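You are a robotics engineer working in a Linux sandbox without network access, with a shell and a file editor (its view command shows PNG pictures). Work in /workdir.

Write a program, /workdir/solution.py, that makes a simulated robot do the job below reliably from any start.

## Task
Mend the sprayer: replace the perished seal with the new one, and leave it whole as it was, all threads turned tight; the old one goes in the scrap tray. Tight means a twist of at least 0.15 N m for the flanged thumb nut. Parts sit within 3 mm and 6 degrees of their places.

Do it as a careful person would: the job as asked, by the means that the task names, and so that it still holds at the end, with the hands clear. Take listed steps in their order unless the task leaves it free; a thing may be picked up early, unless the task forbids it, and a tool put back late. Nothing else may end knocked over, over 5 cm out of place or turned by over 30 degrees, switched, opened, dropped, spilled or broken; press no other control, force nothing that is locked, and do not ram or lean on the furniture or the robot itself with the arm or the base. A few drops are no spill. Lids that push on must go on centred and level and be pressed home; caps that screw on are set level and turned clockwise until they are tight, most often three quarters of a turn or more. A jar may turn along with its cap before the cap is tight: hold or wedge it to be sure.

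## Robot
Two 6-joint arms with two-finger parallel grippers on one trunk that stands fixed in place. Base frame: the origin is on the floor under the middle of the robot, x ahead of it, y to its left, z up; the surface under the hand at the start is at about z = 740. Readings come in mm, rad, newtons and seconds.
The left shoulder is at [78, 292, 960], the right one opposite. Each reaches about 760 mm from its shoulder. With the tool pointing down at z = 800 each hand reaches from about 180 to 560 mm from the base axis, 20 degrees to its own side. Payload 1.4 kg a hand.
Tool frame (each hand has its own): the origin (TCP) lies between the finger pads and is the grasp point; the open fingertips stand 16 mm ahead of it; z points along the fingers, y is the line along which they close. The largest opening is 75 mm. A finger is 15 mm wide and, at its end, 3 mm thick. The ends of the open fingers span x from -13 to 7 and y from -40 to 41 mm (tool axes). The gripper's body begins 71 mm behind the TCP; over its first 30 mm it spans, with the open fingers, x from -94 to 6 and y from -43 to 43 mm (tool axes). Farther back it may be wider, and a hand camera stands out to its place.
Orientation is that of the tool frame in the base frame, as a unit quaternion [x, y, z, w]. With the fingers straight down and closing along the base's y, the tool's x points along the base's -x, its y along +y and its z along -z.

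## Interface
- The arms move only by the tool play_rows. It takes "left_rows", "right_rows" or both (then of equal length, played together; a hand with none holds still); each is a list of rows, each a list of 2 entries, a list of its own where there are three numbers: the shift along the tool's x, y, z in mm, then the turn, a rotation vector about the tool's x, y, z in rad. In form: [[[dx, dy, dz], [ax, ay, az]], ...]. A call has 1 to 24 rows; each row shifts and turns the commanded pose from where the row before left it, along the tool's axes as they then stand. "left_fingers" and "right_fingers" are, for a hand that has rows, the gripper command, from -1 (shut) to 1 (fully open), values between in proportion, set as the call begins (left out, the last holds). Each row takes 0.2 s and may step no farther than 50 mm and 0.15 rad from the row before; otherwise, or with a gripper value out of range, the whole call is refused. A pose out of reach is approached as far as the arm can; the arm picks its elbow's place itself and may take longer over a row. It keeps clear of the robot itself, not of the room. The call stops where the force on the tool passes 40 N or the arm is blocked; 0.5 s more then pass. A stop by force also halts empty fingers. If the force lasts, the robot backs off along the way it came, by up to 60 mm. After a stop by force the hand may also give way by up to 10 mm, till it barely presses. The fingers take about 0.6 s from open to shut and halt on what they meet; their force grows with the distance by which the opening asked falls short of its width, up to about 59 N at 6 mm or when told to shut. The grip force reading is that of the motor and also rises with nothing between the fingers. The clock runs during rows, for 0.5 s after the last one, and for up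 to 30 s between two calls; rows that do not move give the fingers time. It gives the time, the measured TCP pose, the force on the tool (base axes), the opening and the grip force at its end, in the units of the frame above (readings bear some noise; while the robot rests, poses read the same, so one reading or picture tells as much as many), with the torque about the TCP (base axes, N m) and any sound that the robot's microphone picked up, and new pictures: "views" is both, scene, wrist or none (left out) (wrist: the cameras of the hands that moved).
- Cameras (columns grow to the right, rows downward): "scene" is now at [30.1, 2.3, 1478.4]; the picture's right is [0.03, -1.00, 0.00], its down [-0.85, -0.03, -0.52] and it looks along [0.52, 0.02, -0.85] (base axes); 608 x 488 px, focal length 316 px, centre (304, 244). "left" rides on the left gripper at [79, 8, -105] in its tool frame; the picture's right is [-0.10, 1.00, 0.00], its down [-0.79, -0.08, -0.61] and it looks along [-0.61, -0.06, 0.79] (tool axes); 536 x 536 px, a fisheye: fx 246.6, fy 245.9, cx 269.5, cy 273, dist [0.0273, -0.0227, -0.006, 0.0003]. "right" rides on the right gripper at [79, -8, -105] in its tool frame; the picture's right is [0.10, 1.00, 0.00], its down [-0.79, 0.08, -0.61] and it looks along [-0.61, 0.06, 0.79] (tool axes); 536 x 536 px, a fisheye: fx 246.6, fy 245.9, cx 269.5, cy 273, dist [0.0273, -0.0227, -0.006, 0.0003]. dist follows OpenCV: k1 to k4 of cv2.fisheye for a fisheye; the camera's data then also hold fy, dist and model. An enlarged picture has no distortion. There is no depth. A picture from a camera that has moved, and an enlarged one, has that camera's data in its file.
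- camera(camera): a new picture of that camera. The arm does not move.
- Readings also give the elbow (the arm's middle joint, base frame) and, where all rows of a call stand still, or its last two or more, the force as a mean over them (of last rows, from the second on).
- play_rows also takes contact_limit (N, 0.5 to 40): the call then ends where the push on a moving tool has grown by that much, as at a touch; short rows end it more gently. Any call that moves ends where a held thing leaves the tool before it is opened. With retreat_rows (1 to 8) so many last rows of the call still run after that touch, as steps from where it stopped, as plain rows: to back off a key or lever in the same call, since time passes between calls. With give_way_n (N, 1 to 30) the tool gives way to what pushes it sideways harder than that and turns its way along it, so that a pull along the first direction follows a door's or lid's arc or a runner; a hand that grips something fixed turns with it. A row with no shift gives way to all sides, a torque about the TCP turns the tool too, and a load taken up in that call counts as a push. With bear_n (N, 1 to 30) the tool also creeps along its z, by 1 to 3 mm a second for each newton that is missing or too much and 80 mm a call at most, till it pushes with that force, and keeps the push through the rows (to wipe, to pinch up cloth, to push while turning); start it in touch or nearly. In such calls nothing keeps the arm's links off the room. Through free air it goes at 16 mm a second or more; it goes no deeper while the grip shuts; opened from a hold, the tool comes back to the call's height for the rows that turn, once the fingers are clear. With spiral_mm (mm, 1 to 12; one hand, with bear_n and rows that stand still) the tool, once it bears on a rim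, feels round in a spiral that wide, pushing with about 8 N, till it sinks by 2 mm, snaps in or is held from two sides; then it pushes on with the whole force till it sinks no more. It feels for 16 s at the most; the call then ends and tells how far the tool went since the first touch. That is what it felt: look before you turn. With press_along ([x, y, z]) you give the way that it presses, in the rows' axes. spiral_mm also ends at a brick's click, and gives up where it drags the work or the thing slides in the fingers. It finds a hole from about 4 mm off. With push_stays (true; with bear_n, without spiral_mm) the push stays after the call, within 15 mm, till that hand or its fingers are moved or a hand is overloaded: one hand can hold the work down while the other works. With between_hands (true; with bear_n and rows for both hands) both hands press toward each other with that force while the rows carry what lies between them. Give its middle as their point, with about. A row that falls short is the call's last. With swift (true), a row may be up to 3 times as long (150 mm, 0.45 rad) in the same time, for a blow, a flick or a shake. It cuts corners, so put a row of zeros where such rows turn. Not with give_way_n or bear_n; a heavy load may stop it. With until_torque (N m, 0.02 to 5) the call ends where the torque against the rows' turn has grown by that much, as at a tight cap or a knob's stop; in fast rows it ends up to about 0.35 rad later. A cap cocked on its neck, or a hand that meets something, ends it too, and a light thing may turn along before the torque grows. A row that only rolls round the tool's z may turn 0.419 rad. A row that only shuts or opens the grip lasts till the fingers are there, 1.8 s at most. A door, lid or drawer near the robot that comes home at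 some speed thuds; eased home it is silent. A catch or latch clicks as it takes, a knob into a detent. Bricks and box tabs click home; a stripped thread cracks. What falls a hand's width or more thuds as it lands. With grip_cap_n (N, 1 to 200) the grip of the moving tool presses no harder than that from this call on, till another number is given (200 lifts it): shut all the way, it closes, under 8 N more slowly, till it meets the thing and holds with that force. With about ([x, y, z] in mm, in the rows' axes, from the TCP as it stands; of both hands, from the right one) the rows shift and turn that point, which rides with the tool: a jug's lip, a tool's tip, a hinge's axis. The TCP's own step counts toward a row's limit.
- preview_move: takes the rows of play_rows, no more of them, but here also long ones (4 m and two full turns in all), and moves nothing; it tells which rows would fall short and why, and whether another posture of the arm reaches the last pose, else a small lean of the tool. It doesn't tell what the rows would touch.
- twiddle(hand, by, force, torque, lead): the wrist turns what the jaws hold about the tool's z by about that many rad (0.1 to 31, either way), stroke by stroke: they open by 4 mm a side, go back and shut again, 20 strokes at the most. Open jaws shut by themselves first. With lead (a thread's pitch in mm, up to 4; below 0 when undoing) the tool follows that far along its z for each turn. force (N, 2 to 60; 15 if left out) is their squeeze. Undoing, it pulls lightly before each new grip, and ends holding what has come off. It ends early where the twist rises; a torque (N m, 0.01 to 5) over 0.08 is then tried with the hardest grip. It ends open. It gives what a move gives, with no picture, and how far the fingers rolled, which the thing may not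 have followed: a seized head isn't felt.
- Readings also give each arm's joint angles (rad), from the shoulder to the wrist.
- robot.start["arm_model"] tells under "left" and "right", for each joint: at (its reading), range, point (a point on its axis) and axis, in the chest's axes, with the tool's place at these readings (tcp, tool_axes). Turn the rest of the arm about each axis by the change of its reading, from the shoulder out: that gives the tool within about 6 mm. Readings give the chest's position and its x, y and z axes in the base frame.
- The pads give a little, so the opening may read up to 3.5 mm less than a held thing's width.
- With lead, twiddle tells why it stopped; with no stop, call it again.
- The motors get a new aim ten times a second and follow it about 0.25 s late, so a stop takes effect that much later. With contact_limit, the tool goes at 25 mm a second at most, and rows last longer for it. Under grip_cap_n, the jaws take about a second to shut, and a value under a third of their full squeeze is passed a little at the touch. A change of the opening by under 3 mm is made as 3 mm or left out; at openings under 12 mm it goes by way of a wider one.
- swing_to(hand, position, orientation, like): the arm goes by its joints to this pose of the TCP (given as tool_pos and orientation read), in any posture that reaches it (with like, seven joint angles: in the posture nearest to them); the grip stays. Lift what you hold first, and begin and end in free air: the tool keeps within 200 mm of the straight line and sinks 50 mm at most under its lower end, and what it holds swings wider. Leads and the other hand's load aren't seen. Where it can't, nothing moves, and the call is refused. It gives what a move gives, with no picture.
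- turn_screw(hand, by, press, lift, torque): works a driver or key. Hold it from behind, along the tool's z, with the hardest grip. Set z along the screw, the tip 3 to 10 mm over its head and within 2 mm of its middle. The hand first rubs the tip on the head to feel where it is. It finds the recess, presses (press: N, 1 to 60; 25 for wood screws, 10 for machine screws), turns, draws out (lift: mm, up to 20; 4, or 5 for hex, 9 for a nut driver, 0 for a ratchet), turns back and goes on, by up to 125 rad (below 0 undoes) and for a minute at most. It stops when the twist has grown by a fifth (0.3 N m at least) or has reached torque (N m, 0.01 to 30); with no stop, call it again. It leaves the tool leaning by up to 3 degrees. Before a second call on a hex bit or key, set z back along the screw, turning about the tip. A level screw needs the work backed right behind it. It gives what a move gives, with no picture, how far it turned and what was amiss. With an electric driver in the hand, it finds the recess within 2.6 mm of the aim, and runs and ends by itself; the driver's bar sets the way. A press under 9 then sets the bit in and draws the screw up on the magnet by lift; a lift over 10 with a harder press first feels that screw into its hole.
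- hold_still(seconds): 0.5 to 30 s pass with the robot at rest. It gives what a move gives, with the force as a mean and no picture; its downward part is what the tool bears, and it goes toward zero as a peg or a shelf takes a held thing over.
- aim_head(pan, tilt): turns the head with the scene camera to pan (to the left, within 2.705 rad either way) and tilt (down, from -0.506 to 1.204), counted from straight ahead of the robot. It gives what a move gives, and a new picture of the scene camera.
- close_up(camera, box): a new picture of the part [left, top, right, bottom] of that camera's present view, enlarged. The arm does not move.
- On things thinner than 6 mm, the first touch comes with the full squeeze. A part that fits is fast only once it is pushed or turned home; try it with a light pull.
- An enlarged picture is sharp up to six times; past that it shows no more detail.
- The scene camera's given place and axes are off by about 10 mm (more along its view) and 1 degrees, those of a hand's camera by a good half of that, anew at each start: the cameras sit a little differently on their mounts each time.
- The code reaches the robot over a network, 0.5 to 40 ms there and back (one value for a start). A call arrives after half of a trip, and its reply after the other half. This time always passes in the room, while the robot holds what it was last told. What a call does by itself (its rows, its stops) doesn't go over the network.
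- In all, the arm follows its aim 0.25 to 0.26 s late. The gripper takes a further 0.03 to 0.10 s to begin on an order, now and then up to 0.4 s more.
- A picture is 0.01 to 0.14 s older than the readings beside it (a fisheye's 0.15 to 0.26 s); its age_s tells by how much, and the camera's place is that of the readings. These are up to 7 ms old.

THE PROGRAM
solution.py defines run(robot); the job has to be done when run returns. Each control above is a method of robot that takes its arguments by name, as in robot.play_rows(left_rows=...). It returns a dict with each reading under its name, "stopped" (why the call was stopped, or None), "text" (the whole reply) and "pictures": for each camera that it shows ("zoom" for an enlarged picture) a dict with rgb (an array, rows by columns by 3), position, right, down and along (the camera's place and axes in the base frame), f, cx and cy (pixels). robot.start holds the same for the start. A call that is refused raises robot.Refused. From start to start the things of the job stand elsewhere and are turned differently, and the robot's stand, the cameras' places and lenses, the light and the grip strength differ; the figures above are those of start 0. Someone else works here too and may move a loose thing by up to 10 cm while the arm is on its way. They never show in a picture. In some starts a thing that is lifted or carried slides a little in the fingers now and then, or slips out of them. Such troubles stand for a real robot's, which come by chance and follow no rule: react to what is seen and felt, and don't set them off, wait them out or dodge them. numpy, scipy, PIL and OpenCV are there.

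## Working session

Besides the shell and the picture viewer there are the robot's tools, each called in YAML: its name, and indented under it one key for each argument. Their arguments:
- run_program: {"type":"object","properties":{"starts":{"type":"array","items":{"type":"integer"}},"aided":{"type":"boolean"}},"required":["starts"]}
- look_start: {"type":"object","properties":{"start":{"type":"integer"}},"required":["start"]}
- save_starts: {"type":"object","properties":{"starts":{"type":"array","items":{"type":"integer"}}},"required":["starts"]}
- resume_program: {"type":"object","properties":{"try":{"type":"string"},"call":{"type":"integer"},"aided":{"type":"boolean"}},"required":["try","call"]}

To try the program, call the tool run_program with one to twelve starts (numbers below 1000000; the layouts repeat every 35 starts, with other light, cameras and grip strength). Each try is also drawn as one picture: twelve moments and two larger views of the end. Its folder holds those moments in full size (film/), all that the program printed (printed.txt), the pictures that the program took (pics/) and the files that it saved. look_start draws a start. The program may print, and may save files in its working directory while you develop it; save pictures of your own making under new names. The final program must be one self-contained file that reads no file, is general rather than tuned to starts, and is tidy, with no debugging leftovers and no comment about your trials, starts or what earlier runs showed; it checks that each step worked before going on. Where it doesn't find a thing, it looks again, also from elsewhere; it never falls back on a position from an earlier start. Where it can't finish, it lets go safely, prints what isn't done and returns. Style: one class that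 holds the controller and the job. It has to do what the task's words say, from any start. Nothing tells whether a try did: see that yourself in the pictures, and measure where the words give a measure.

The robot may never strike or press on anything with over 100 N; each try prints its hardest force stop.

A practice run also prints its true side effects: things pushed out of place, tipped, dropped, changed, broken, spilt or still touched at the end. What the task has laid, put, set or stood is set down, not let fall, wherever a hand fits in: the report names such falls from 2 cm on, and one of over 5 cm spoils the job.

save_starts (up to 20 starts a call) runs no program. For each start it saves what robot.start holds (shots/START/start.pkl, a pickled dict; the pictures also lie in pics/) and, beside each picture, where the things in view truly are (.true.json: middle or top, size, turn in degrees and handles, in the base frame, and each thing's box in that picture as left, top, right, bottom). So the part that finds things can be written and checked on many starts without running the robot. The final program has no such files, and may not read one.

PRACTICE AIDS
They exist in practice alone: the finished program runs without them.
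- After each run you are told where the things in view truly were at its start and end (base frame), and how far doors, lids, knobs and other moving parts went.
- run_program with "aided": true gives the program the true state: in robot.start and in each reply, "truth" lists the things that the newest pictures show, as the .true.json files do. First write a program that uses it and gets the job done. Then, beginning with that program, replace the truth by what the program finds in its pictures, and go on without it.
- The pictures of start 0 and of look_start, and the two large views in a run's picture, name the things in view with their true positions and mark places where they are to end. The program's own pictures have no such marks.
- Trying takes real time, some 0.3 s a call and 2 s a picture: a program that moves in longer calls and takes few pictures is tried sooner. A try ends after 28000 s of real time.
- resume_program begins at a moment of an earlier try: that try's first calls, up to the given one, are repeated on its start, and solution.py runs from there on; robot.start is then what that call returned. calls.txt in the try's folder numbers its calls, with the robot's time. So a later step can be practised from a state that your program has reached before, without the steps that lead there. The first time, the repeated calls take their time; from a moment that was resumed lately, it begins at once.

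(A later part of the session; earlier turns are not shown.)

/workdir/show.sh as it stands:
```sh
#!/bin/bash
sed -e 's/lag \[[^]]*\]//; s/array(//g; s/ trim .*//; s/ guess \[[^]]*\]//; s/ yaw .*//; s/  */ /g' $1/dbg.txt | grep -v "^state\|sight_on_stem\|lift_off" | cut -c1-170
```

run_program:
  starts: [105,106,107,108,109,110,111,112,113,114,115,116]

```text
start 105: the program ran to its end; ended at 1094 s after 711 calls; force stops 0; side effects: none; picture: runs/032_start105/film.png
truly, at the start (base frame, mm): new seal middle [433.0, 291.0, 753.0], turned -33.0 degrees; gauze strainer middle [465.0, 111.0, 838.0], turned -90.0 degrees; spray face middle [465.0, 111.0, 854.0], turned -90.0 degrees; bumper ring middle [465.0, 111.0, 859.0], turned -90.0 degrees; flanged thumb nut middle [465.0, 111.0, 874.0], turned -90.0 degrees; perished seal middle [465.0, 111.0, 827.0], turned -90.0 degrees; scrap tray top [465.0, -210.0, 744.0], turned 67.0 degrees; scrap tray middle [465.0, -210.0, 755.0], turned -113.0 degrees; yellow spares board middle [420.0, 322.0, 744.0], turned -91.0 degrees; green water glass middle [502.0, -584.0, 784.0], turned 90.0 degrees; spray valve stand middle [465.0, 90.0, 809.0], turned -90.0 degrees; red coffee beaker middle [600.0, -584.0, 782.0], turned 90.0 degrees; red coffee beaker middle [502.0, -664.0, 782.0], turned 90.0 degrees; amber water glass middle [698.0, -584.0, 781.0], turned 90.0 degrees; white drip tray middle [600.0, -664.0, 746.0], turned -90.0 degrees
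truly, at the end (base frame, mm): new seal middle [464.0, 111.0, 827.0], turned -57.0 degrees; gauze strainer middle [465.0, 111.0, 838.0], turned -90.0 degrees; spray face middle [464.0, 111.0, 854.0], turned -92.0 degrees; bumper ring middle [464.0, 112.0, 859.0], turned -88.0 degrees; flanged thumb nut middle [465.0, 111.0, 874.0], turned 38.0 degrees; perished seal middle [463.0, -214.0, 749.0], turned 75.0 degrees; scrap tray top [465.0, -210.0, 744.0], turned 67.0 degrees; yellow spares board middle [420.0, 322.0, 744.0], turned -91.0 degrees; green water glass middle [502.0, -584.0, 784.0], turned 90.0 degrees; scrap tray middle [465.0, -210.0, 755.0], turned -113.0 degrees; red coffee beaker middle [502.0, -664.0, 782.0], turned 90.0 degrees; wash jet middle [552.0, 600.0, 763.0], turned 90.0 degrees; red coffee beaker middle [600.0, -584.0, 782.0], turned 90.0 degrees; spray valve stand middle [465.0, 90.0, 809.0], turned -90.0 degrees; drive jet middle [552.0, 660.0, 763.0], turned 90.0 degrees
The sprayer is mended and the old seal lies in the scrap tray.

start 106: the program ran to its end; ended at 951 s after 601 calls; force stops 0; side effects: none; picture: runs/032_start106/film.png
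truly, at the start (base frame, mm): new seal middle [321.0, 298.0, 753.0], turned 176.0 degrees; gauze strainer middle [365.0, 61.0, 838.0], turned -90.0 degrees; spray face middle [365.0, 61.0, 854.0], turned -90.0 degrees; bumper ring middle [365.0, 61.0, 859.0], turned -90.0 degrees; flanged thumb nut middle [365.0, 61.0, 874.0], turned -90.0 degrees; perished seal middle [365.0, 61.0, 827.0], turned -90.0 degrees; scrap tray top [375.0, -224.0, 744.0], turned 125.0 degrees; spray valve stand middle [365.0, 40.0, 809.0], turned -90.0 degrees; yellow spares board middle [324.0, 324.0, 744.0], turned -64.0 degrees; scrap tray middle [375.0, -224.0, 755.0], turned -55.0 degrees; leaflet middle [662.0, 31.0, 873.0], turned -107.0 degrees
truly, at the end (base frame, mm): new seal middle [365.0, 61.0, 827.0], turned 138.0 degrees; gauze strainer middle [365.0, 62.0, 838.0], turned -82.0 degrees; spray face middle [366.0, 61.0, 854.0], turned -91.0 degrees; bumper ring middle [367.0, 61.0, 859.0], turned -118.0 degrees; flanged thumb nut middle [365.0, 61.0, 874.0], turned -66.0 degrees; perished seal middle [373.0, -225.0, 749.0], turned -125.0 degrees; scrap tray top [375.0, -224.0, 744.0], turned 125.0 degrees; yellow spares board middle [324.0, 324.0, 744.0], turned -64.0 degrees; wash jet middle [452.0, 550.0, 763.0], turned 90.0 degrees; scrap tray middle [375.0, -224.0, 755.0], turned -55.0 degrees; green water glass middle [402.0, -634.0, 784.0], turned 90.0 degrees; drive jet middle [452.0, 610.0, 763.0], turned 90.0 degrees; wash jet middle [514.0, 550.0, 763.0], turned 90.0 degrees; red coffee beaker middle [500.0, -634.0, 782.0], turned 90.0 degrees; red coffee beaker middle [402.0, -714.0, 782.0], turned 90.0 degrees; drive jet middle [514.0, 610.0, 763.0],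 turned 90.0 degrees
The sprayer is mended and the old seal lies in the scrap tray.

start 107: the program ran to its end; ended at 1018 s after 643 calls; force stops 0; side effects: none; picture: runs/032_start107/film.png
truly, at the start (base frame, mm): new seal middle [515.0, 259.0, 753.0], turned 145.0 degrees; gauze strainer middle [515.0, 61.0, 838.0], turned -90.0 degrees; spray face middle [515.0, 61.0, 854.0], turned -90.0 degrees; bumper ring middle [515.0, 61.0, 859.0], turned -90.0 degrees; flanged thumb nut middle [515.0, 61.0, 874.0], turned -90.0 degrees; perished seal middle [515.0, 61.0, 827.0], turned -90.0 degrees; scrap tray top [533.0, -234.0, 744.0], turned 115.0 degrees; spray valve stand middle [515.0, 40.0, 809.0], turned -90.0 degrees; yellow spares board middle [530.0, 290.0, 744.0], turned -91.0 degrees; scrap tray middle [533.0, -234.0, 755.0], turned -65.0 degrees
truly, at the end (base frame, mm): new seal middle [515.0, 61.0, 827.0], turned 123.0 degrees; gauze strainer middle [515.0, 61.0, 838.0], turned -90.0 degrees; spray face middle [515.0, 61.0, 854.0], turned -91.0 degrees; bumper ring middle [515.0, 61.0, 859.0], turned -88.0 degrees; flanged thumb nut middle [515.0, 61.0, 874.0], turned -177.0 degrees; perished seal middle [530.0, -234.0, 749.0], turned 179.0 degrees; scrap tray top [533.0, -234.0, 744.0], turned 115.0 degrees; yellow spares board middle [530.0, 290.0, 744.0], turned -91.0 degrees; scrap tray middle [533.0, -234.0, 755.0], turned -65.0 degrees; green water glass middle [552.0, -634.0, 784.0], turned 90.0 degrees; wash jet middle [602.0, 550.0, 763.0], turned 90.0 degrees; drive jet middle [602.0, 610.0, 763.0], turned 90.0 degrees
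The sprayer is mended and the old seal lies in the scrap tray.

start 108: the program ran to its end; ended at 969 s after 630 calls; force stops 0; side effects: none; picture: runs/032_start108/film.png
truly, at the start (base frame, mm): new seal middle [503.0, 280.0, 753.0], turned 126.0 degrees; gauze strainer middle [465.0, 111.0, 838.0], turned -90.0 degrees; spray face middle [465.0, 111.0, 854.0], turned -90.0 degrees; bumper ring middle [465.0, 111.0, 859.0], turned -90.0 degrees; flanged thumb nut middle [465.0, 111.0, 874.0], turned -90.0 degrees; perished seal middle [465.0, 111.0, 827.0], turned -90.0 degrees; scrap tray top [450.0, -145.0, 744.0], turned 117.0 degrees; spray valve stand middle [465.0, 90.0, 809.0], turned -90.0 degrees; scrap tray middle [450.0, -145.0, 755.0], turned -63.0 degrees; yellow spares board middle [475.0, 330.0, 744.0], turned -81.0 degrees
truly, at the end (base frame, mm): new seal middle [464.0, 111.0, 827.0], turned 103.0 degrees; gauze strainer middle [464.0, 111.0, 838.0], turned -92.0 degrees; spray face middle [465.0, 111.0, 854.0], turned -90.0 degrees; bumper ring middle [464.0, 111.0, 859.0], turned -87.0 degrees; flanged thumb nut middle [465.0, 111.0, 874.0], turned 145.0 degrees; perished seal middle [448.0, -149.0, 749.0], turned -173.0 degrees; scrap tray top [450.0, -145.0, 744.0], turned 117.0 degrees; yellow spares board middle [475.0, 330.0, 744.0], turned -81.0 degrees; green water glass middle [502.0, -584.0, 784.0], turned 90.0 degrees; red coffee beaker middle [502.0, -664.0, 782.0], turned 90.0 degrees; scrap tray middle [450.0, -145.0, 755.0], turned -63.0 degrees; wash jet middle [552.0, 600.0, 763.0], turned 90.0 degrees; red coffee beaker middle [600.0, -584.0, 782.0], turned 90.0 degrees; spray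 valve stand middle [465.0, 90.0, 809.0], turned -90.0 degrees; drive jet middle [552.0, 660.0, 763.0], turned 90.0 degrees; wash jet middle [614.0, 600.0, 763.0], turned 90.0 degrees
The sprayer is mended and the old seal lies in the scrap tray.

start 109: the program ran to its end; ended at 890 s after 534 calls; force stops 0; side effects: none; picture: runs/032_start109/film.png
truly, at the start (base frame, mm): new seal middle [404.0, 295.0, 753.0], turned 142.0 degrees; gauze strainer middle [365.0, 11.0, 838.0], turned -90.0 degrees; spray face middle [365.0, 11.0, 854.0], turned -90.0 degrees; bumper ring middle [365.0, 11.0, 859.0], turned -90.0 degrees; flanged thumb nut middle [365.0, 11.0, 874.0], turned -90.0 degrees; perished seal middle [365.0, 11.0, 827.0], turned -90.0 degrees; scrap tray top [320.0, -251.0, 744.0], turned 113.0 degrees; spray valve stand middle [365.0, -10.0, 809.0], turned -90.0 degrees; yellow spares board middle [369.0, 273.0, 744.0], turned -93.0 degrees; scrap tray middle [320.0, -251.0, 755.0], turned -67.0 degrees; leaflet middle [613.0, -74.0, 873.0], turned -78.0 degrees
truly, at the end (base frame, mm): new seal middle [365.0, 11.0, 827.0], turned 91.0 degrees; gauze strainer middle [365.0, 12.0, 838.0], turned -89.0 degrees; spray face middle [365.0, 11.0, 854.0], turned -90.0 degrees; bumper ring middle [364.0, 11.0, 859.0], turned -92.0 degrees; flanged thumb nut middle [365.0, 11.0, 874.0], turned -163.0 degrees; perished seal middle [318.0, -252.0, 749.0], turned -124.0 degrees; scrap tray top [320.0, -252.0, 744.0], turned 113.0 degrees; yellow spares board middle [372.0, 284.0, 744.0], turned -93.0 degrees; scrap tray middle [320.0, -252.0, 755.0], turned -67.0 degrees; wash jet middle [452.0, 500.0, 763.0], turned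 90.0 degrees; drive jet middle [452.0, 560.0, 763.0], turned 90.0 degrees; wash jet middle [514.0, 500.0, 763.0], turned 90.0 degrees; green water glass middle [402.0, -684.0, 784.0], turned 90.0 degrees; drive jet middle [514.0, 560.0, 763.0], turned 90.0 degrees; blue jet board middle [545.0, 530.0, 749.0], turned -90.0 degrees; wash jet middle [576.0, 500.0, 763.0], turned 90.0 degrees
The sprayer is mended and the old seal lies in the scrap tray.

start 110: the program ran to its end; ended at 870 s after 555 calls; force stops 0; side effects: none; picture: runs/032_start110/film.png
truly, at the start (base frame, mm): new seal middle [440.0, 220.0, 753.0], turned 159.0 degrees; bumper ring middle [465.0, -39.0, 859.0], turned -90.0 degrees; flanged thumb nut middle [465.0, -39.0, 874.0], turned -90.0 degrees; scrap tray top [412.0, -303.0, 744.0], turned 62.0 degrees; scrap tray middle [412.0, -303.0, 755.0], turned -118.0 degrees; yellow spares board middle [395.0, 222.0, 744.0], turned -108.0 degrees; spray valve stand middle [465.0, -60.0, 809.0], turned -90.0 degrees
truly, at the end (base frame, mm): new seal middle [465.0, -39.0, 827.0], turned 130.0 degrees; gauze strainer middle [465.0, -38.0, 838.0], turned -90.0 degrees; spray face middle [465.0, -39.0, 854.0], turned -82.0 degrees; bumper ring middle [466.0, -39.0, 859.0], turned -90.0 degrees; flanged thumb nut middle [465.0, -39.0, 874.0], turned -167.0 degrees; perished seal middle [411.0, -306.0, 749.0], turned -126.0 degrees; scrap tray top [412.0, -303.0, 744.0], turned 62.0 degrees; scrap tray middle [412.0, -303.0, 755.0], turned -118.0 degrees; yellow spares board middle [395.0, 222.0, 744.0], turned -108.0 degrees; wash jet middle [552.0, 450.0, 763.0], turned 90.0 degrees; drive jet middle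 [552.0, 510.0, 763.0], turned 90.0 degrees; wash jet middle [614.0, 450.0, 763.0], turned 90.0 degrees; drive jet middle [614.0, 510.0, 763.0], turned 90.0 degrees; green water glass middle [502.0, -734.0, 784.0], turned 90.0 degrees
The sprayer is mended and the old seal lies in the scrap tray.

start 111: the program ran to its end; ended at 1017 s after 662 calls; force stops 0; side effects: none; picture: runs/032_start111/film.png
truly, at the start (base frame, mm): new seal middle [479.0, 280.0, 753.0], turned 99.0 degrees; gauze strainer middle [465.0, 61.0, 838.0], turned -90.0 degrees; spray face middle [465.0, 61.0, 854.0], turned -90.0 degrees; bumper ring middle [465.0, 61.0, 859.0], turned -90.0 degrees; flanged thumb nut middle [465.0, 61.0, 874.0], turned -90.0 degrees; perished seal middle [465.0, 61.0, 827.0], turned -90.0 degrees; scrap tray top [452.0, -236.0, 744.0], turned 80.0 degrees; spray valve stand middle [465.0, 40.0, 809.0], turned -90.0 degrees; yellow spares board middle [444.0, 313.0, 744.0], turned -98.0 degrees; scrap tray middle [452.0, -236.0, 755.0], turned -100.0 degrees
truly, at the end (base frame, mm): new seal middle [465.0, 61.0, 827.0], turned 71.0 degrees; gauze strainer middle [465.0, 61.0, 838.0], turned -85.0 degrees; spray face middle [466.0, 61.0, 854.0], turned -106.0 degrees; bumper ring middle [466.0, 61.0, 859.0], turned -87.0 degrees; flanged thumb nut middle [465.0, 61.0, 874.0], turned -11.0 degrees; perished seal middle [448.0, -239.0, 749.0], turned 154.0 degrees; scrap tray top [452.0, -236.0, 744.0], turned 80.0 degrees; yellow spares board middle [444.0, 313.0, 744.0], turned -98.0 degrees; scrap tray middle [452.0, -236.0, 755.0], turned -100.0 degrees; green water glass middle [502.0, -634.0, 784.0], turned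 90.0 degrees; wash jet middle [552.0, 550.0, 763.0], turned 90.0 degrees; drive jet middle [552.0, 610.0, 763.0], turned 90.0 degrees; red coffee beaker middle [502.0, -714.0, 782.0], turned 90.0 degrees; wash jet middle [614.0, 550.0, 763.0], turned 90.0 degrees; red coffee beaker middle [600.0, -634.0, 782.0], turned 90.0 degrees
The sprayer is mended and the old seal lies in the scrap tray.

start 112: the program ran to its end; ended at 1037 s after 665 calls; force stops 0; side effects: none; picture: runs/032_start112/film.png
truly, at the start (base frame, mm): new seal middle [451.0, 212.0, 753.0], turned -106.0 degrees; gauze strainer middle [465.0, -39.0, 838.0], turned -90.0 degrees; spray face middle [465.0, -39.0, 854.0], turned -90.0 degrees; bumper ring middle [465.0, -39.0, 859.0], turned -90.0 degrees; flanged thumb nut middle [465.0, -39.0, 874.0], turned -90.0 degrees; perished seal middle [465.0, -39.0, 827.0], turned -90.0 degrees; scrap tray top [474.0, -358.0, 744.0], turned 51.0 degrees; spray valve stand middle [465.0, -60.0, 809.0], turned -90.0 degrees; yellow spares board middle [448.0, 211.0, 744.0], turned -91.0 degrees; scrap tray middle [474.0, -358.0, 755.0], turned -129.0 degrees
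truly, at the end (base frame, mm): new seal middle [465.0, -38.0, 827.0], turned -133.0 degrees; gauze strainer middle [465.0, -39.0, 838.0], turned -47.0 degrees; spray face middle [466.0, -39.0, 854.0], turned -91.0 degrees; bumper ring middle [466.0, -38.0, 859.0], turned -90.0 degrees; flanged thumb nut middle [465.0, -39.0, 874.0], turned 32.0 degrees; perished seal middle [473.0, -358.0, 749.0], turned -131.0 degrees; scrap tray top [474.0, -358.0, 744.0], turned 51.0 degrees; scrap tray middle [474.0, -358.0, 755.0], turned -129.0 degrees; wash jet middle [552.0, 450.0, 763.0], turned 90.0 degrees; yellow spares board middle [448.0, 211.0, 744.0], turned -91.0 degrees; drive jet middle [552.0, 510.0, 763.0], turned 90.0 degrees; wash jet middle [614.0, 450.0, 763.0], turned 90.0 degrees; drive jet middle [614.0, 510.0, 763.0], turned 90.0 degrees; green water glass middle [502.0, -734.0, 784.0], turned 90.0 degrees
The sprayer is mended and the old seal lies in the scrap tray.

start 113: the program ran to its end; ended at 1070 s after 625 calls; force stops 0; side effects: none; picture: runs/032_start113/film.png
truly, at the start (base frame, mm): new seal middle [443.0, 201.0, 753.0], turned -48.0 degrees; gauze strainer middle [415.0, -39.0, 838.0], turned -90.0 degrees; spray face middle [415.0, -39.0, 854.0], turned -90.0 degrees; bumper ring middle [415.0, -39.0, 859.0], turned -90.0 degrees; flanged thumb nut middle [415.0, -39.0, 874.0], turned -90.0 degrees; perished seal middle [415.0, -39.0, 827.0], turned -90.0 degrees; scrap tray top [383.0, -355.0, 744.0], turned 71.0 degrees; spray valve stand middle [415.0, -60.0, 809.0], turned -90.0 degrees; scrap tray middle [383.0, -355.0, 755.0], turned -109.0 degrees; yellow spares board middle [417.0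, 219.0, 744.0], turned -108.0 degrees
truly, at the end (base frame, mm): new seal middle [415.0, -38.0, 827.0], turned -76.0 degrees; gauze strainer middle [415.0, -39.0, 838.0], turned -90.0 degrees; spray face middle [416.0, -39.0, 854.0], turned -90.0 degrees; bumper ring middle [417.0, -39.0, 859.0], turned -88.0 degrees; flanged thumb nut middle [415.0, -39.0, 874.0], turned -45.0 degrees; perished seal middle [381.0, -356.0, 749.0], turned -138.0 degrees; scrap tray top [383.0, -355.0, 744.0], turned 71.0 degrees; scrap tray middle [383.0, -355.0, 755.0], turned -109.0 degrees; wash jet middle [502.0, 450.0, 763.0], turned 90.0 degrees; drive jet middle [502.0, 510.0, 763.0], turned 90.0 degrees; yellow spares board middle [417.0, 219.0, 744.0], turned -108.0 degrees; wash jet middle [564.0, 450.0, 763.0], turned 90.0 degrees; drive jet middle [564.0, 510.0, 763.0], turned 90.0 degrees; blue jet board middle [595.0, 480.0, 749.0], turned -90.0 degrees; green water glass middle [452.0, -734.0, 784.0], turned 90.0 degrees; wash jet middle [626.0, 450.0, 763.0], turned 90.0 degrees
The sprayer is mended and the old seal lies in the scrap tray.

start 114: the program ran to its end; ended at 848 s after 529 calls; force stops 0; side effects: none; picture: runs/032_start114/film.png
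truly, at the start (base frame, mm): new seal middle [367.0, 326.0, 753.0], turned -49.0 degrees; gauze strainer middle [415.0, 111.0, 838.0], turned -90.0 degrees; spray face middle [415.0, 111.0, 854.0], turned -90.0 degrees; bumper ring middle [415.0, 111.0, 859.0], turned -90.0 degrees; flanged thumb nut middle [415.0, 111.0, 874.0], turned -90.0 degrees; perished seal middle [415.0, 111.0, 827.0], turned -90.0 degrees; scrap tray top [392.0, -126.0, 744.0], turned 71.0 degrees; scrap tray middle [392.0, -126.0, 755.0], turned -109.0 degrees; green water glass middle [452.0, -584.0, 784.0], turned 90.0 degrees; spray valve stand middle [415.0, 90.0, 809.0], turned -90.0 degrees; red coffee beaker middle [550.0, -584.0, 782.0], turned 90.0 degrees; yellow spares board middle [394.0, 366.0, 744.0], turned -72.0 degrees; red coffee beaker middle [452.0, -664.0, 782.0], turned 90.0 degrees; amber water glass middle [648.0, -584.0, 781.0], turned 90.0 degrees; white drip tray middle [550.0, -664.0, 746.0], turned -90.0 degrees
truly, at the end (base frame, mm): new seal middle [415.0, 111.0, 827.0], turned -81.0 degrees; gauze strainer middle [415.0, 112.0, 838.0], turned -91.0 degrees; spray face middle [415.0, 111.0, 854.0], turned -100.0 degrees; bumper ring middle [415.0, 112.0, 859.0], turned -86.0 degrees; flanged thumb nut middle [415.0, 111.0, 874.0], turned 155.0 degrees; perished seal middle [394.0, -127.0, 749.0], turned -114.0 degrees; scrap tray top [393.0, -126.0, 744.0], turned 71.0 degrees; yellow spares board middle [389.0, 375.0, 744.0], turned -70.0 degrees; green water glass middle [452.0, -584.0, 784.0], turned 90.0 degrees; red coffee beaker middle [452.0, -664.0, 782.0], turned 90.0 degrees; wash jet middle [502.0, 600.0, 763.0], turned 90.0 degrees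; red coffee beaker middle [550.0, -584.0, 782.0], turned 90.0 degrees; scrap tray middle [393.0, -126.0, 755.0], turned -109.0 degrees; spray valve stand middle [415.0, 90.0, 809.0], turned -90.0 degrees; wash jet middle [564.0, 600.0, 763.0], turned 90.0 degrees; drive jet middle [564.0, 660.0, 763.0], turned 90.0 degrees
The sprayer is mended and the old seal lies in the scrap tray.

start 115: the program ran to its end; ended at 953 s after 619 calls; force stops 0; side effects: none; picture: runs/032_start115/film.png
truly, at the start (base frame, mm): new seal middle [548.0, 350.0, 753.0], turned 9.0 degrees; gauze strainer middle [515.0, 111.0, 838.0], turned -90.0 degrees; spray face middle [515.0, 111.0, 854.0], turned -90.0 degrees; bumper ring middle [515.0, 111.0, 859.0], turned -90.0 degrees; flanged thumb nut middle [515.0, 111.0, 874.0], turned -90.0 degrees; perished seal middle [515.0, 111.0, 827.0], turned -90.0 degrees; scrap tray top [455.0, -124.0, 744.0], turned 79.0 degrees; scrap tray middle [455.0, -124.0, 755.0], turned -101.0 degrees; spray valve stand middle [515.0, 90.0, 809.0], turned -90.0 degrees; yellow spares board middle [498.0, 377.0, 744.0], turned -91.0 degrees
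truly, at the end (base frame, mm): new seal middle [514.0, 111.0, 827.0], turned -20.0 degrees; gauze strainer middle [515.0, 111.0, 838.0], turned -90.0 degrees; spray face middle [515.0, 111.0, 854.0], turned -92.0 degrees; bumper ring middle [514.0, 112.0, 859.0], turned -149.0 degrees; flanged thumb nut middle [515.0, 111.0, 874.0], turned -15.0 degrees; perished seal middle [455.0, -128.0, 749.0], turned -125.0 degrees; scrap tray top [455.0, -124.0, 744.0], turned 79.0 degrees; yellow spares board middle [498.0, 377.0, 744.0], turned -91.0 degrees; green water glass middle [552.0, -584.0, 784.0], turned 90.0 degrees; scrap tray middle [455.0, -124.0, 755.0], turned -101.0 degrees; red coffee beaker middle [552.0, -664.0, 782.0], turned 90.0 degrees; red coffee beaker middle [650.0, -584.0, 782.0], turned 90.0 degrees; wash jet middle [602.0, 600.0, 763.0], turned 90.0 degrees
The sprayer is mended and the old seal lies in the scrap tray.

start 116: the program ran to its end; ended at 962 s after 557 calls; force stops 0; side effects: none; picture: runs/032_start116/film.png
truly, at the start (base frame, mm): new seal middle [405.0, 269.0, 753.0], turned 78.0 degrees; gauze strainer middle [365.0, 61.0, 838.0], turned -90.0 degrees; spray face middle [365.0, 61.0, 854.0], turned -90.0 degrees; bumper ring middle [365.0, 61.0, 859.0], turned -90.0 degrees; flanged thumb nut middle [365.0, 61.0, 874.0], turned -90.0 degrees; perished seal middle [365.0, 61.0, 827.0], turned -90.0 degrees; scrap tray top [413.0, -219.0, 744.0], turned 97.0 degrees; spray valve stand middle [365.0, 40.0, 809.0], turned -90.0 degrees; yellow spares board middle [397.0, 303.0, 744.0], turned -70.0 degrees; scrap tray middle [413.0, -219.0, 755.0], turned -83.0 degrees
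truly, at the end (base frame, mm): new seal middle [365.0, 61.0, 827.0], turned 41.0 degrees; gauze strainer middle [365.0, 62.0, 838.0], turned -97.0 degrees; spray face middle [365.0, 62.0, 854.0], turned -80.0 degrees; bumper ring middle [365.0, 62.0, 859.0], turned -93.0 degrees; flanged thumb nut middle [365.0, 61.0, 874.0], turned -80.0 degrees; perished seal middle [410.0, -223.0, 749.0], turned -127.0 degrees; scrap tray top [413.0, -219.0, 744.0], turned 97.0 degrees; yellow spares board middle [397.0, 303.0, 744.0], turned -70.0 degrees; wash jet middle [452.0, 550.0, 763.0], turned 90.0 degrees; green water glass middle [402.0, -634.0, 784.0], turned 90.0 degrees; scrap tray middle [413.0, -219.0, 755.0], turned -83.0 degrees; drive jet middle [452.0, 610.0, 763.0], turned 90.0 degrees; wash jet middle [514.0, 550.0, 763.0], turned 90.0 degrees; drive jet middle [514.0, 610.0, 763.0], turned 90.0 degrees; red coffee beaker middle [500.0, -634.0, 782.0], turned 90.0 degrees; wash jet middle [576.0, 550.0, 763.0], turned 90.0 degrees
The sprayer is mended and the old seal lies in the scrap tray.
```

```bash
cd /workdir; for d in runs/032_*; do echo == $d; grep -a "STOPPED\|SOUND\|SHORT\|LOCATE\|located\|Traceback\|-> False\|-> None\| None \|tighten" $d/dbg.txt | grep -v comes_away | cut -c1-190; done
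```

```text
== runs/032_start105
[8-8 t6.2] spot . new seal [60.0, 80.0, 4.0] . . -> None
[9-9 t6.2] spot . new seal [-100.0, 80.0, 4.0] . . -> None
[0-15 t6.2] prepare -> None
[15-30 t27.4] calibrate left -> None
[35-137 t281.6] unscrew 124.28 -> None
[279-294 t477.4] calibrate right -> None
   [299] fit old seal q0.02 None guess [-110.35  -18.25   -0.38] 
   [299] fit old seal q0.05 None guess [-110.35  -18.25    4.62] 
[276-299 t483.0] take_lying right old seal 0.25 -> False
[276-351 t549.2] fetch old seal right 0.25 -> None
[260-366 t565.4] scrap -> None
[368-379 t582.4] fetch new seal left 0.18 -> None
[379-402 t607.1] put_on new seal -> None
[406-423 t629.2] fetch strainer left 0.18 -> None
[423-450 t662.9] put_on strainer -> None
[454-467 t681.6] fetch face left 0.18 -> None
[467-492 t715.3] put_on face -> None
[496-512 t749.4] fetch ring left 0.18 -> None
[512-549 t786.4] put_on ring -> None
[553-565 t805.6] fetch nut left 0.18 -> None
[565-605 t844.4] put_on nut -> None
  STOPPED 694 play_rows stopped in row 4 (left hand): the torque grew by the amount asked; the commanded pose is now the measured one
[700-704 t1067.6] tighten . 0.05 -> True
== runs/032_start106
[8-8 t8.4] spot . new seal [60.0, 240.0, 4.0] . . -> None
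[0-15 t8.4] prepare -> None
[15-30 t29.9] calibrate left -> None
[35-134 t265.1] unscrew 124.21 -> None
[234-249 t399.5] calibrate right -> None
[263-277 t436.3] scrap -> None
[279-292 t454.9] fetch new seal left 0.18 -> None
[292-320 t484.0] put_on new seal -> None
[324-340 t505.0] fetch strainer left 0.18 -> None
[340-359 t526.1] put_on strainer -> None
[363-379 t547.4] fetch face left 0.18 -> None
[379-404 t573.5] put_on face -> None
[408-435 t604.9] fetch ring left 0.18 -> None
[435-455 t626.5] put_on ring -> None
[459-473 t664.1] fetch nut left 0.18 -> None
[473-494 t700.3] put_on nut -> None
  STOPPED 583 play_rows stopped in row 3 (left hand): the torque grew by the amount asked; the commanded pose is now the measured one
[589-594 t920.0] tighten . 0.04 -> True
== runs/032_start107
[0-13 t7.6] prepare -> None
[13-28 t27.5] calibrate left -> None
[33-131 t258.3] unscrew 124.52 -> None
[280-295 t462.7] calibrate right -> None
[276-310 t477.5] fetch old seal right 0.25 -> None
[256-325 t493.6] scrap -> None
[327-339 t512.1] fetch new seal left 0.45 -> None
[339-365 t538.8] put_on new seal -> None
[369-382 t556.6] fetch strainer left 0.45 -> None
[382-403 t578.9] put_on strainer -> None
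[407-422 t599.6] fetch face left 0.45 -> None
[422-447 t631.7] put_on face -> None
[451-464 t650.9] fetch ring left 0.45 -> None
[464-486 t688.7] put_on ring -> None
[490-503 t706.5] fetch nut left 0.45 -> None
[503-535 t754.6] put_on nut -> None
  STOPPED 625 play_rows stopped in row 15 (left hand): the torque grew by the amount asked; the commanded pose is now the measured one
[631-635 t987.3] tighten . 0.04 -> True
== runs/032_start108
[0-13 t8.7] prepare -> None
[13-28 t22.5] calibrate left -> None
[33-126 t249.3] unscrew 124.3 -> None
[186-192 t328.3] set_down left [-150.0, -240.0, 0.0] -2.1 -> False
[221-227 t371.1] set_down left [-150.0, -240.0, 0.0] -1.95 -> False
[277-292 t453.1] calibrate right -> None
   [297] fit old seal q0.30 None guess [-157.26 -232.98    6.38] 
   [297] fit old seal q0.34 None guess [-157.26 -232.98   11.38] 
[297-297 t458.6] spot . old seal [-157.26, -232.98, 6.38] . . -> None
[273-318 t479.2] fetch old seal right 0.25 -> None
[260-332 t492.9] scrap -> None
[334-347 t512.5] fetch new seal left 0.18 -> None
[347-373 t540.2] put_on new seal -> None
[377-392 t560.1] fetch strainer left 0.18 -> None
[392-414 t585.1] put_on strainer -> None
[418-431 t604.0] fetch face left 0.18 -> None
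[431-455 t643.6] put_on face -> None
[459-475 t671.9] fetch ring left 0.18 -> None
[475-498 t696.8] put_on ring -> None
[502-515 t716.3] fetch nut left 0.18 -> None
[515-535 t737.2] put_on nut -> None
  STOPPED 614 play_rows stopped in row 15 (left hand): the torque grew by the amount asked; the commanded pose is now the measured one
[620-623 t941.5] tighten . 0.05 -> True
== runs/032_start109
[0-13 t9.1] prepare -> None
[13-28 t30.6] calibrate left -> None
[33-118 t251.0] unscrew 124.11 -> None
[220-235 t394.4] calibrate right -> None
[247-261 t425.4] scrap -> None
[263-277 t445.3] fetch new seal left 0.18 -> None
[277-299 t470.8] put_on new seal -> None
[303-319 t491.5] fetch strainer left 0.18 -> None
[319-341 t515.7] put_on strainer -> None
[345-358 t534.9] fetch face left 0.18 -> None
[358-377 t556.4] put_on face -> None
[381-396 t578.1] fetch ring left 0.18 -> None
[396-418 t601.3] put_on ring -> None
[422-434 t637.7] fetch nut left 0.18 -> None
[434-454 t658.3] put_on nut -> None
  STOPPED 520 play_rows stopped in row 23 (left hand): the torque grew by the amount asked; the commanded pose is now the measured one
[525-527 t861.2] tighten . 0.05 -> True
== runs/032_start110
[0-13 t8.2] prepare -> None
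[13-28 t37.1] calibrate right -> None
[33-108 t236.2] unscrew 124.22 -> None
[221-235 t383.9] scrap -> None
[237-252 t405.1] calibrate left -> None
[252-265 t419.9] fetch new seal left 0.45 -> None
[265-289 t447.0] put_on new seal -> None
[296-311 t474.0] fetch strainer right 0.27 -> None
[311-338 t502.9] put_on strainer -> None
[342-357 t523.0] fetch face right 0.27 -> None
[357-382 t561.4] put_on face -> None
[386-400 t588.4] fetch ring right 0.27 -> None
[400-421 t611.3] put_on ring -> None
   [431] fit nut q0.05 None guess [-112.67   75.67    0.72] 
   [431] fit nut UP q0.05 None guess [-112.67   75.67    0.72] 
   [431] fit nut q0.06 None guess [-112.67   75.67    5.72] 
   [431] fit nut UP q0.09 None guess [-112.67   75.67    5.72] 
[425-445 t638.6] fetch nut right 0.27 -> None
[445-467 t660.0] put_on nut -> None
  STOPPED 539 play_rows stopped in row 14 (right hand): the torque grew by the amount asked; the commanded pose is now the measured one
[545-548 t857.2] tighten . 0.02 -> True
== runs/032_start111
[0-13 t9.2] prepare -> None
[13-28 t30.1] calibrate left -> None
[33-135 t275.8] unscrew 124.1 -> None
[284-299 t470.9] calibrate right -> None
[280-310 t487.4] fetch old seal right 0.25 -> None
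[260-325 t502.9] scrap -> None
[327-339 t520.9] fetch new seal left 0.18 -> None
[339-358 t543.1] put_on new seal -> None
[362-379 t566.1] fetch strainer left 0.18 -> None
[379-405 t595.8] put_on strainer -> None
[409-426 t617.6] fetch face left 0.18 -> None
[426-480 t670.0] put_on face -> None
[484-500 t692.0] fetch ring left 0.18 -> None
[500-521 t715.0] put_on ring -> None
[525-541 t755.5] fetch nut left 0.18 -> None
[541-562 t776.3] put_on nut -> None
  STOPPED 647 play_rows stopped in row 12 (left hand): the torque grew by the amount asked; the commanded pose is now the measured one
[653-655 t985.0] tighten . 0.04 -> True
== runs/032_start112
[0-13 t8.7] prepare -> None
[13-28 t29.8] calibrate right -> None
[33-136 t268.5] unscrew 124.29 -> None
[251-265 t437.5] scrap -> None
[267-282 t462.6] calibrate left -> None
[282-297 t482.7] fetch new seal left 0.45 -> None
[297-330 t521.5] put_on new seal -> None
   [344] fit strainer q0.04 None guess [-108.64    0.98    1.4 ] 
   [344] fit strainer q0.06 None guess [-108.64    0.98    6.4 ] 
[337-357 t556.9] fetch strainer right 0.27 -> None
[357-384 t585.4] put_on strainer -> None
[388-402 t605.2] fetch face right 0.27 -> None
[402-426 t636.6] put_on face -> None
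[430-447 t665.7] fetch ring right 0.36 -> None
   [528] fit ring q0.51 None guess [ -1.46  -1.4  128.35] 
[447-540 t753.6] put_on ring -> None
[545-558 t776.2] fetch nut right 0.27 -> None
[558-580 t823.9] put_on nut -> None
  STOPPED 649 play_rows stopped in row 5 (right hand): the torque grew by the amount asked; the commanded pose is now the measured one
[655-658 t1025.0] tighten . 0.03 -> True
== runs/032_start113
[8-8 t8.5] spot . new seal [60.0, 240.0, 4.0] . . -> None
[8-23 t35.7] calibrate right -> None
[26-26 t39.2] spot . new seal [60.0, -80.0, 4.0] . . -> None
[29-29 t41.7] spot . new seal [-100.0, -80.0, 4.0] . . -> None
[31-46 t71.5] calibrate left -> None
[49-49 t74.6] spot . new seal [-100.0, 80.0, 4.0] . . -> None
[54-54 t83.5] spot . new seal [-194.73, -80.0, 4.0] . . -> None
[59-59 t92.4] spot . new seal [-194.73, 80.0, 4.0] . . -> None
[64-64 t100.5] spot . new seal [60.0, -240.0, 4.0] . . -> None
[0-76 t111.6] prepare -> None
[81-168 t341.2] unscrew 124.54 -> None
[283-298 t498.7] scrap -> None
[300-314 t518.7] fetch new seal left 0.45 -> None
[314-353 t559.2] put_on new seal -> None
[360-375 t586.8] fetch strainer right 0.18 -> None
[375-402 t615.8] put_on strainer -> None
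[406-423 t644.3] fetch face right 0.18 -> None
[423-448 t683.1] put_on face -> None
[452-468 t704.6] fetch ring right 0.18 -> None
[468-488 t726.5] put_on ring -> None
[492-505 t764.4] fetch nut right 0.18 -> None
[505-525 t823.6] put_on nut -> None
  STOPPED 608 play_rows stopped in row 3 (right hand): the torque grew by the amount asked; the commanded pose is now the measured one
[613-618 t1040.5] tighten . 0.03 -> True
== runs/032_start114
[0-13 t6.6] prepare -> None
[13-28 t27.2] calibrate left -> None
[33-114 t237.5] unscrew 124.19 -> None
[221-234 t392.7] scrap -> None
[234-248 t411.5] fetch new seal left 0.18 -> None
[248-270 t435.7] put_on new seal -> None
[274-290 t458.4] fetch strainer left 0.18 -> None
[290-316 t487.6] put_on strainer -> None
[320-332 t505.5] fetch face left 0.18 -> None
[332-350 t533.4] put_on face -> None
[354-366 t551.7] fetch ring left 0.18 -> None
[366-386 t572.9] put_on ring -> None
[390-402 t590.8] fetch nut left 0.18 -> None
[402-424 t611.6] put_on nut -> None
  STOPPED 511 play_rows stopped in row 19 (left hand): the torque grew by the amount asked; the commanded pose is now the measured one
[517-522 t836.0] tighten . 0.05 -> True
== runs/032_start115
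[0-13 t8.6] prepare -> None
[13-28 t28.4] calibrate left -> None
[33-131 t255.5] unscrew 124.21 -> None
[284-299 t465.4] calibrate right -> None
[280-310 t477.8] fetch old seal right 0.25 -> None
[261-324 t491.2] scrap -> None
[326-341 t513.2] fetch new seal left 0.36 -> None
[341-365 t539.0] put_on new seal -> None
[369-383 t558.2] fetch strainer left 0.36 -> None
[383-410 t586.0] put_on strainer -> None
[414-427 t603.8] fetch face left 0.36 -> None
[427-449 t625.9] put_on face -> None
[453-467 t651.8] fetch ring left 0.36 -> None
[467-496 t686.4] put_on ring -> None
[500-514 t707.1] fetch nut left 0.36 -> None
[514-538 t740.6] put_on nut -> None
  STOPPED 601 play_rows stopped in row 20 (left hand): the torque grew by the amount asked; the commanded pose is now the measured one
[607-612 t933.7] tighten 124.06 0.03 -> True
== runs/032_start116
[0-16 t7.5] prepare -> None
[16-31 t38.0] calibrate left -> None
[36-119 t265.0] unscrew 124.35 -> None
[213-228 t420.0] calibrate right -> None
[251-267 t462.1] scrap -> None
[269-284 t481.9] fetch new seal left 0.18 -> None
[284-308 t507.7] put_on new seal -> None
[312-329 t530.1] fetch strainer left 0.27 -> None
[329-353 t556.2] put_on strainer -> None
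[357-369 t574.1] fetch face left 0.18 -> None
[369-394 t618.2] put_on face -> None
[398-412 t636.6] fetch ring left 0.18 -> None
[412-439 t678.2] put_on ring -> None
[443-458 t698.9] fetch nut left 0.18 -> None
[458-472 t732.2] put_on nut -> None
  STOPPED 542 play_rows stopped in row 13 (left hand): the torque grew by the amount asked; the commanded pose is now the measured one
[548-550 t933.3] tighten . 0.04 -> True
```

View /workdir/runs/032_start109/film.png

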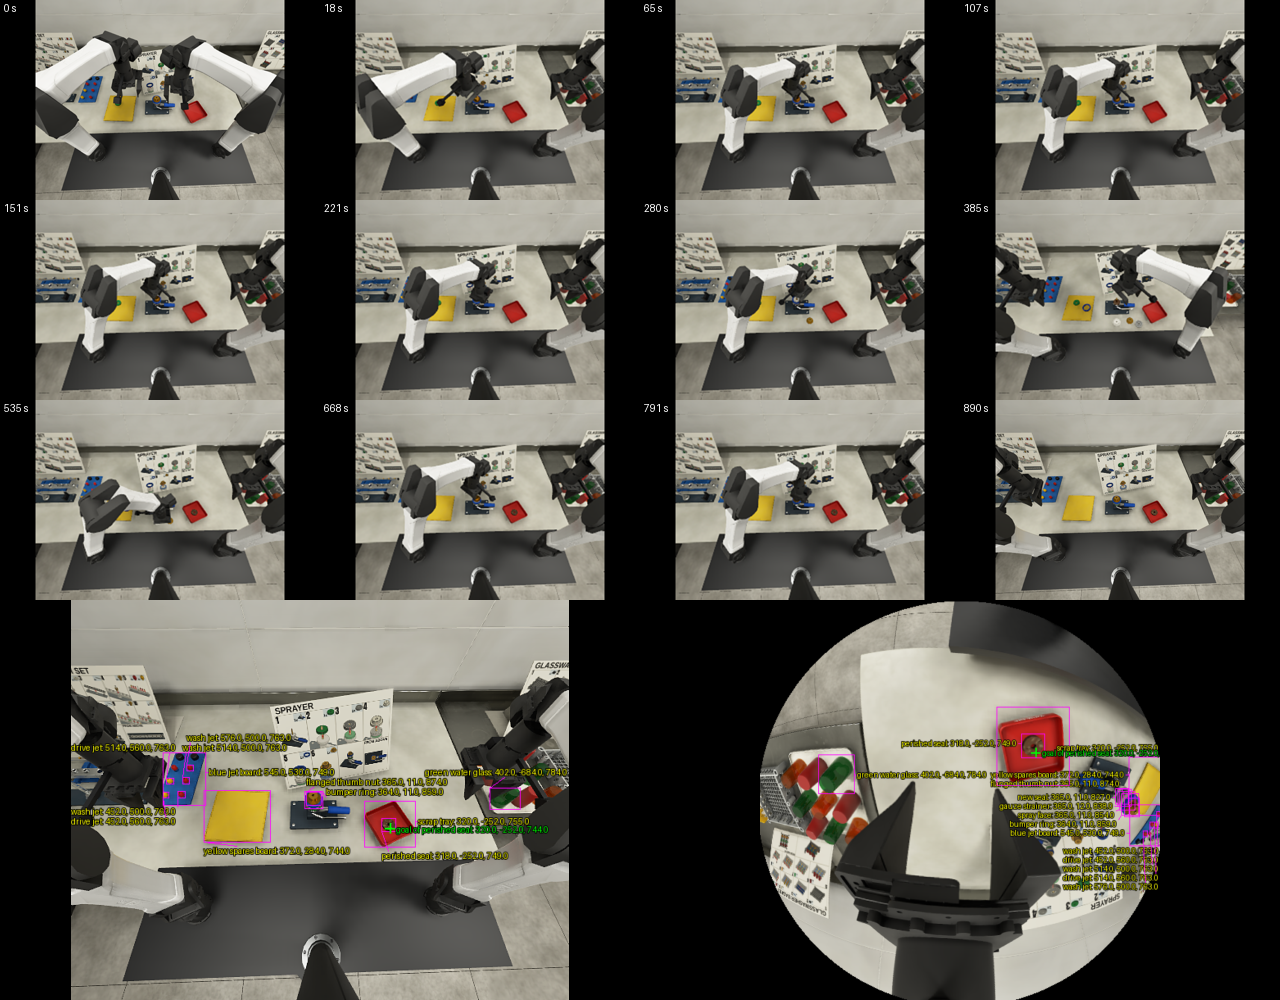

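```bash
cd /workdir && ./show.sh runs/032_start108 | grep -v "fingers 0 34\|swing\|twist\|comes_away\|stand . True" | sed -n 10,75p
```

```text
choose left 0.18 [-2.05 1.15] -0.45 stem [473.08 108.3 740. ]
choose left 0.18 [-2.05 1.15] -0.45 stem [473.08 108.3 740. ]
 [33] fit nut q0.94 ([ -0.68, 0.05, 124.02]), [-0.38, 0.37])) 
[44 t57.5] fingers 0 55 l [ 0.74 1.07 148.46] F [1.2, -0.2, 2.7] T [0.07, 0.17, 0.01] w 26.8 58.2
 [125] fit nut q0.90 ([ -1.05, 2.43, 150.76]), [1.6 , 0.89])) 
[33-126 t249.3] unscrew 124.3 -> None
[132-136 t260.4] lower left . . -> 0.5
[129-138 t263.3] set_down left [-100.0, -100.0, 0.0] -1.83 -> True
 [140] fit nut q0.93 ([-100.58, -103.8 , -0.31]), [-0.18, 0.61])) 
[13-140 t263.3] remove nut -> True
choose left 0.18 [-2.05 1.15] -0.45 stem [473.08 108.3 740. ]
 [146] fit ring q0.92 ([ 3.5 , 1.42, 112.66]), [-0.09, -0.16])) 
[154 t282.7] fingers 0 25 l [ -2.71 1.16 120.18] F [-0.5, 0.4, -0.7] T [0.0, 0.01, -0.02] w 57.0 22.7
 [157] fit ring q0.77 ([ 4.33, -3.49, 151.27]), [-2.58, 0.86])) 
[162-166 t295.3] lower left . . -> 4.1
[160-168 t298.0] set_down left [-120.0, -170.0, 0.0] -1.22 -> True
 [170] fit ring q0.97 ([-118.23, -164.15, 4.82]), [-0.06, 0.5 ])) 
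[140-170 t298.0] remove ring -> True
choose left 0.18 [-2.06 1.14] -0.46 stem [473.08 108.3 740. ]
 [175] fit face q0.84 ([ -0.62, 0.58, 104.78]), [ 0.19, -0.21])) 
[180 t313.7] fingers 0 18 l [ -1.66 0.47 133.91] F [-2.2, 0.2, -0.6] T [0.02, -0.01, 0.01] w 39.1 15.4
 [183] fit face q0.89 ([ -0.2 , -0.22, 153.42]), [-0.13, -0.04])) 
[189-191 t326.7] lower left . . -> 9.1
[186-192 t328.3] set_down left [-150.0, -240.0, 0.0] -2.1 -> False
[196-201 t338.3] lower left . . -> -0.3
[194-203 t341.0] set_down left [-110.0, 0.0, 0.0] -1.5 -> True
 [205] fit face q0.91 ([-110.59, -0.28, 0.89]), [0.04, 0.17])) 
[170-205 t341.0] remove face -> True
choose left 0.18 [-2.06 1.14] -0.46 stem [473.08 108.3 740. ]
 [211] fit strainer q0.87 ([ 0.14, 0.02, 92.27]), [ 0.44, -0.44])) 
[215 t356.7] fingers 0 16 l [ -0.45 0.05 112.85] F [0.5, -1.0, -0.1] T [0.03, 0.02, 0.03] w 48.1 15.3
 [218] fit strainer q0.95 ([ -1.48, 0.42, 154.01]), [ 0.41, -0.47])) 
[224-226 t369.5] lower left . . -> 10.0
[221-227 t371.1] set_down left [-150.0, -240.0, 0.0] -1.95 -> False
[235-240 t389.1] lower left . . -> -1.6
[233-242 t392.0] set_down left [-120.0, 70.0, 0.0] -1.47 -> True
 [244] fit strainer q0.98 ([-120.26, 69.5 , 0.08]), [ 0.05, -0.16])) 
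[205-244 t392.0] remove strainer -> True
choose left 0.18 [-2.06 1.14] -0.46 stem [473.08 108.3 740. ]
 [250] fit old seal q0.88 ([-0.56, -1.08, 82.19]), [ 0.22, -0.19])) 
[257 t409.4] fingers 0 14 l [ -1.5 0.59 102.46] F [-0.3, 0.0, 1.5] T [0.0, 0.03, 0.03] w 43.0 14.0
 [260] fit old seal q0.95 ([ 0.42, 0.23, 155.83]), [-0.24, -0.2 ])) 
[266-269 t423.0] lower left . . -> 4.8
[264-271 t425.7] set_down left [-160.0, -230.0, 0.0] -1.36 -> True
 [273] fit old seal q0.96 ([-157.26, -232.98, 6.38]), [0.02, 0.92])) 
[280-282 t439.6] find_fingers right -> True
[277-292 t453.1] calibrate right -> None
 [297] fit old seal q0.30 None 
 [297] fit old seal q0.34 None 
[297-297 t458.6] spot . old seal [-157.26, -232.98, 6.38] . . -> None
[301-301 t465.4] spot . old seal [-210.11, -240.0, 4.0] . . -> [-183.6, -172.7, 3.8]
[297-301 t465.4] search old seal [-157.26, -232.98, 6.38] . -> [-183.6, -172.7, 3.8]
 [312] fit old seal q0.97 ([-183.5 , -169.58, 0.71]), [0.46, 0.64])) 
[315 t477.4] fingers 0 14 r [-185.34 -171.5 19.06] F [-0.4, -0.4, 2.4] T [-0.01, -0.02, 0.0] w 43.4 10.9
 [318] fit old seal q0.95 ([-184.74, -170.7 , 21.43]), [0.78, 0.89])) 
[273-318 t479.2] take_lying right old seal 0.25 -> True
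[273-318 t479.2] fetch old seal right 0.25 -> None
[322-322 t483.6] spot . tray [-13.62, -257.33, 0.0] . -> [-18.1, -255.6, 0.0]
[323-328 t490.0] lower right . . -> -0.9
[322-330 t492.9] set_down right [-18.08, -255.56, 4.0] 0.36 -> True
 [332] fit old seal q0.99 ([ -19.61, -257.04, 3.75]), [0.74, 0.79])) 
[260-332 t492.9] scrap -> None
[244-332 t492.9] remove old seal -> True
choose left 0.18 [-2.05 1.15] -0.45 stem [473.08 108.3 740. ]
 [339] fit new seal q0.97 ([ 38.77, 168.33, 7.01]), [ 0.15, -0.56])) 
[344 t510.8] fingers 0 14 l [ 37.15 168.74 25.87] F [-1.8, 0.6, 0.3] T [-0.01, 0.0, -0.03] w 42.8 13.3
```

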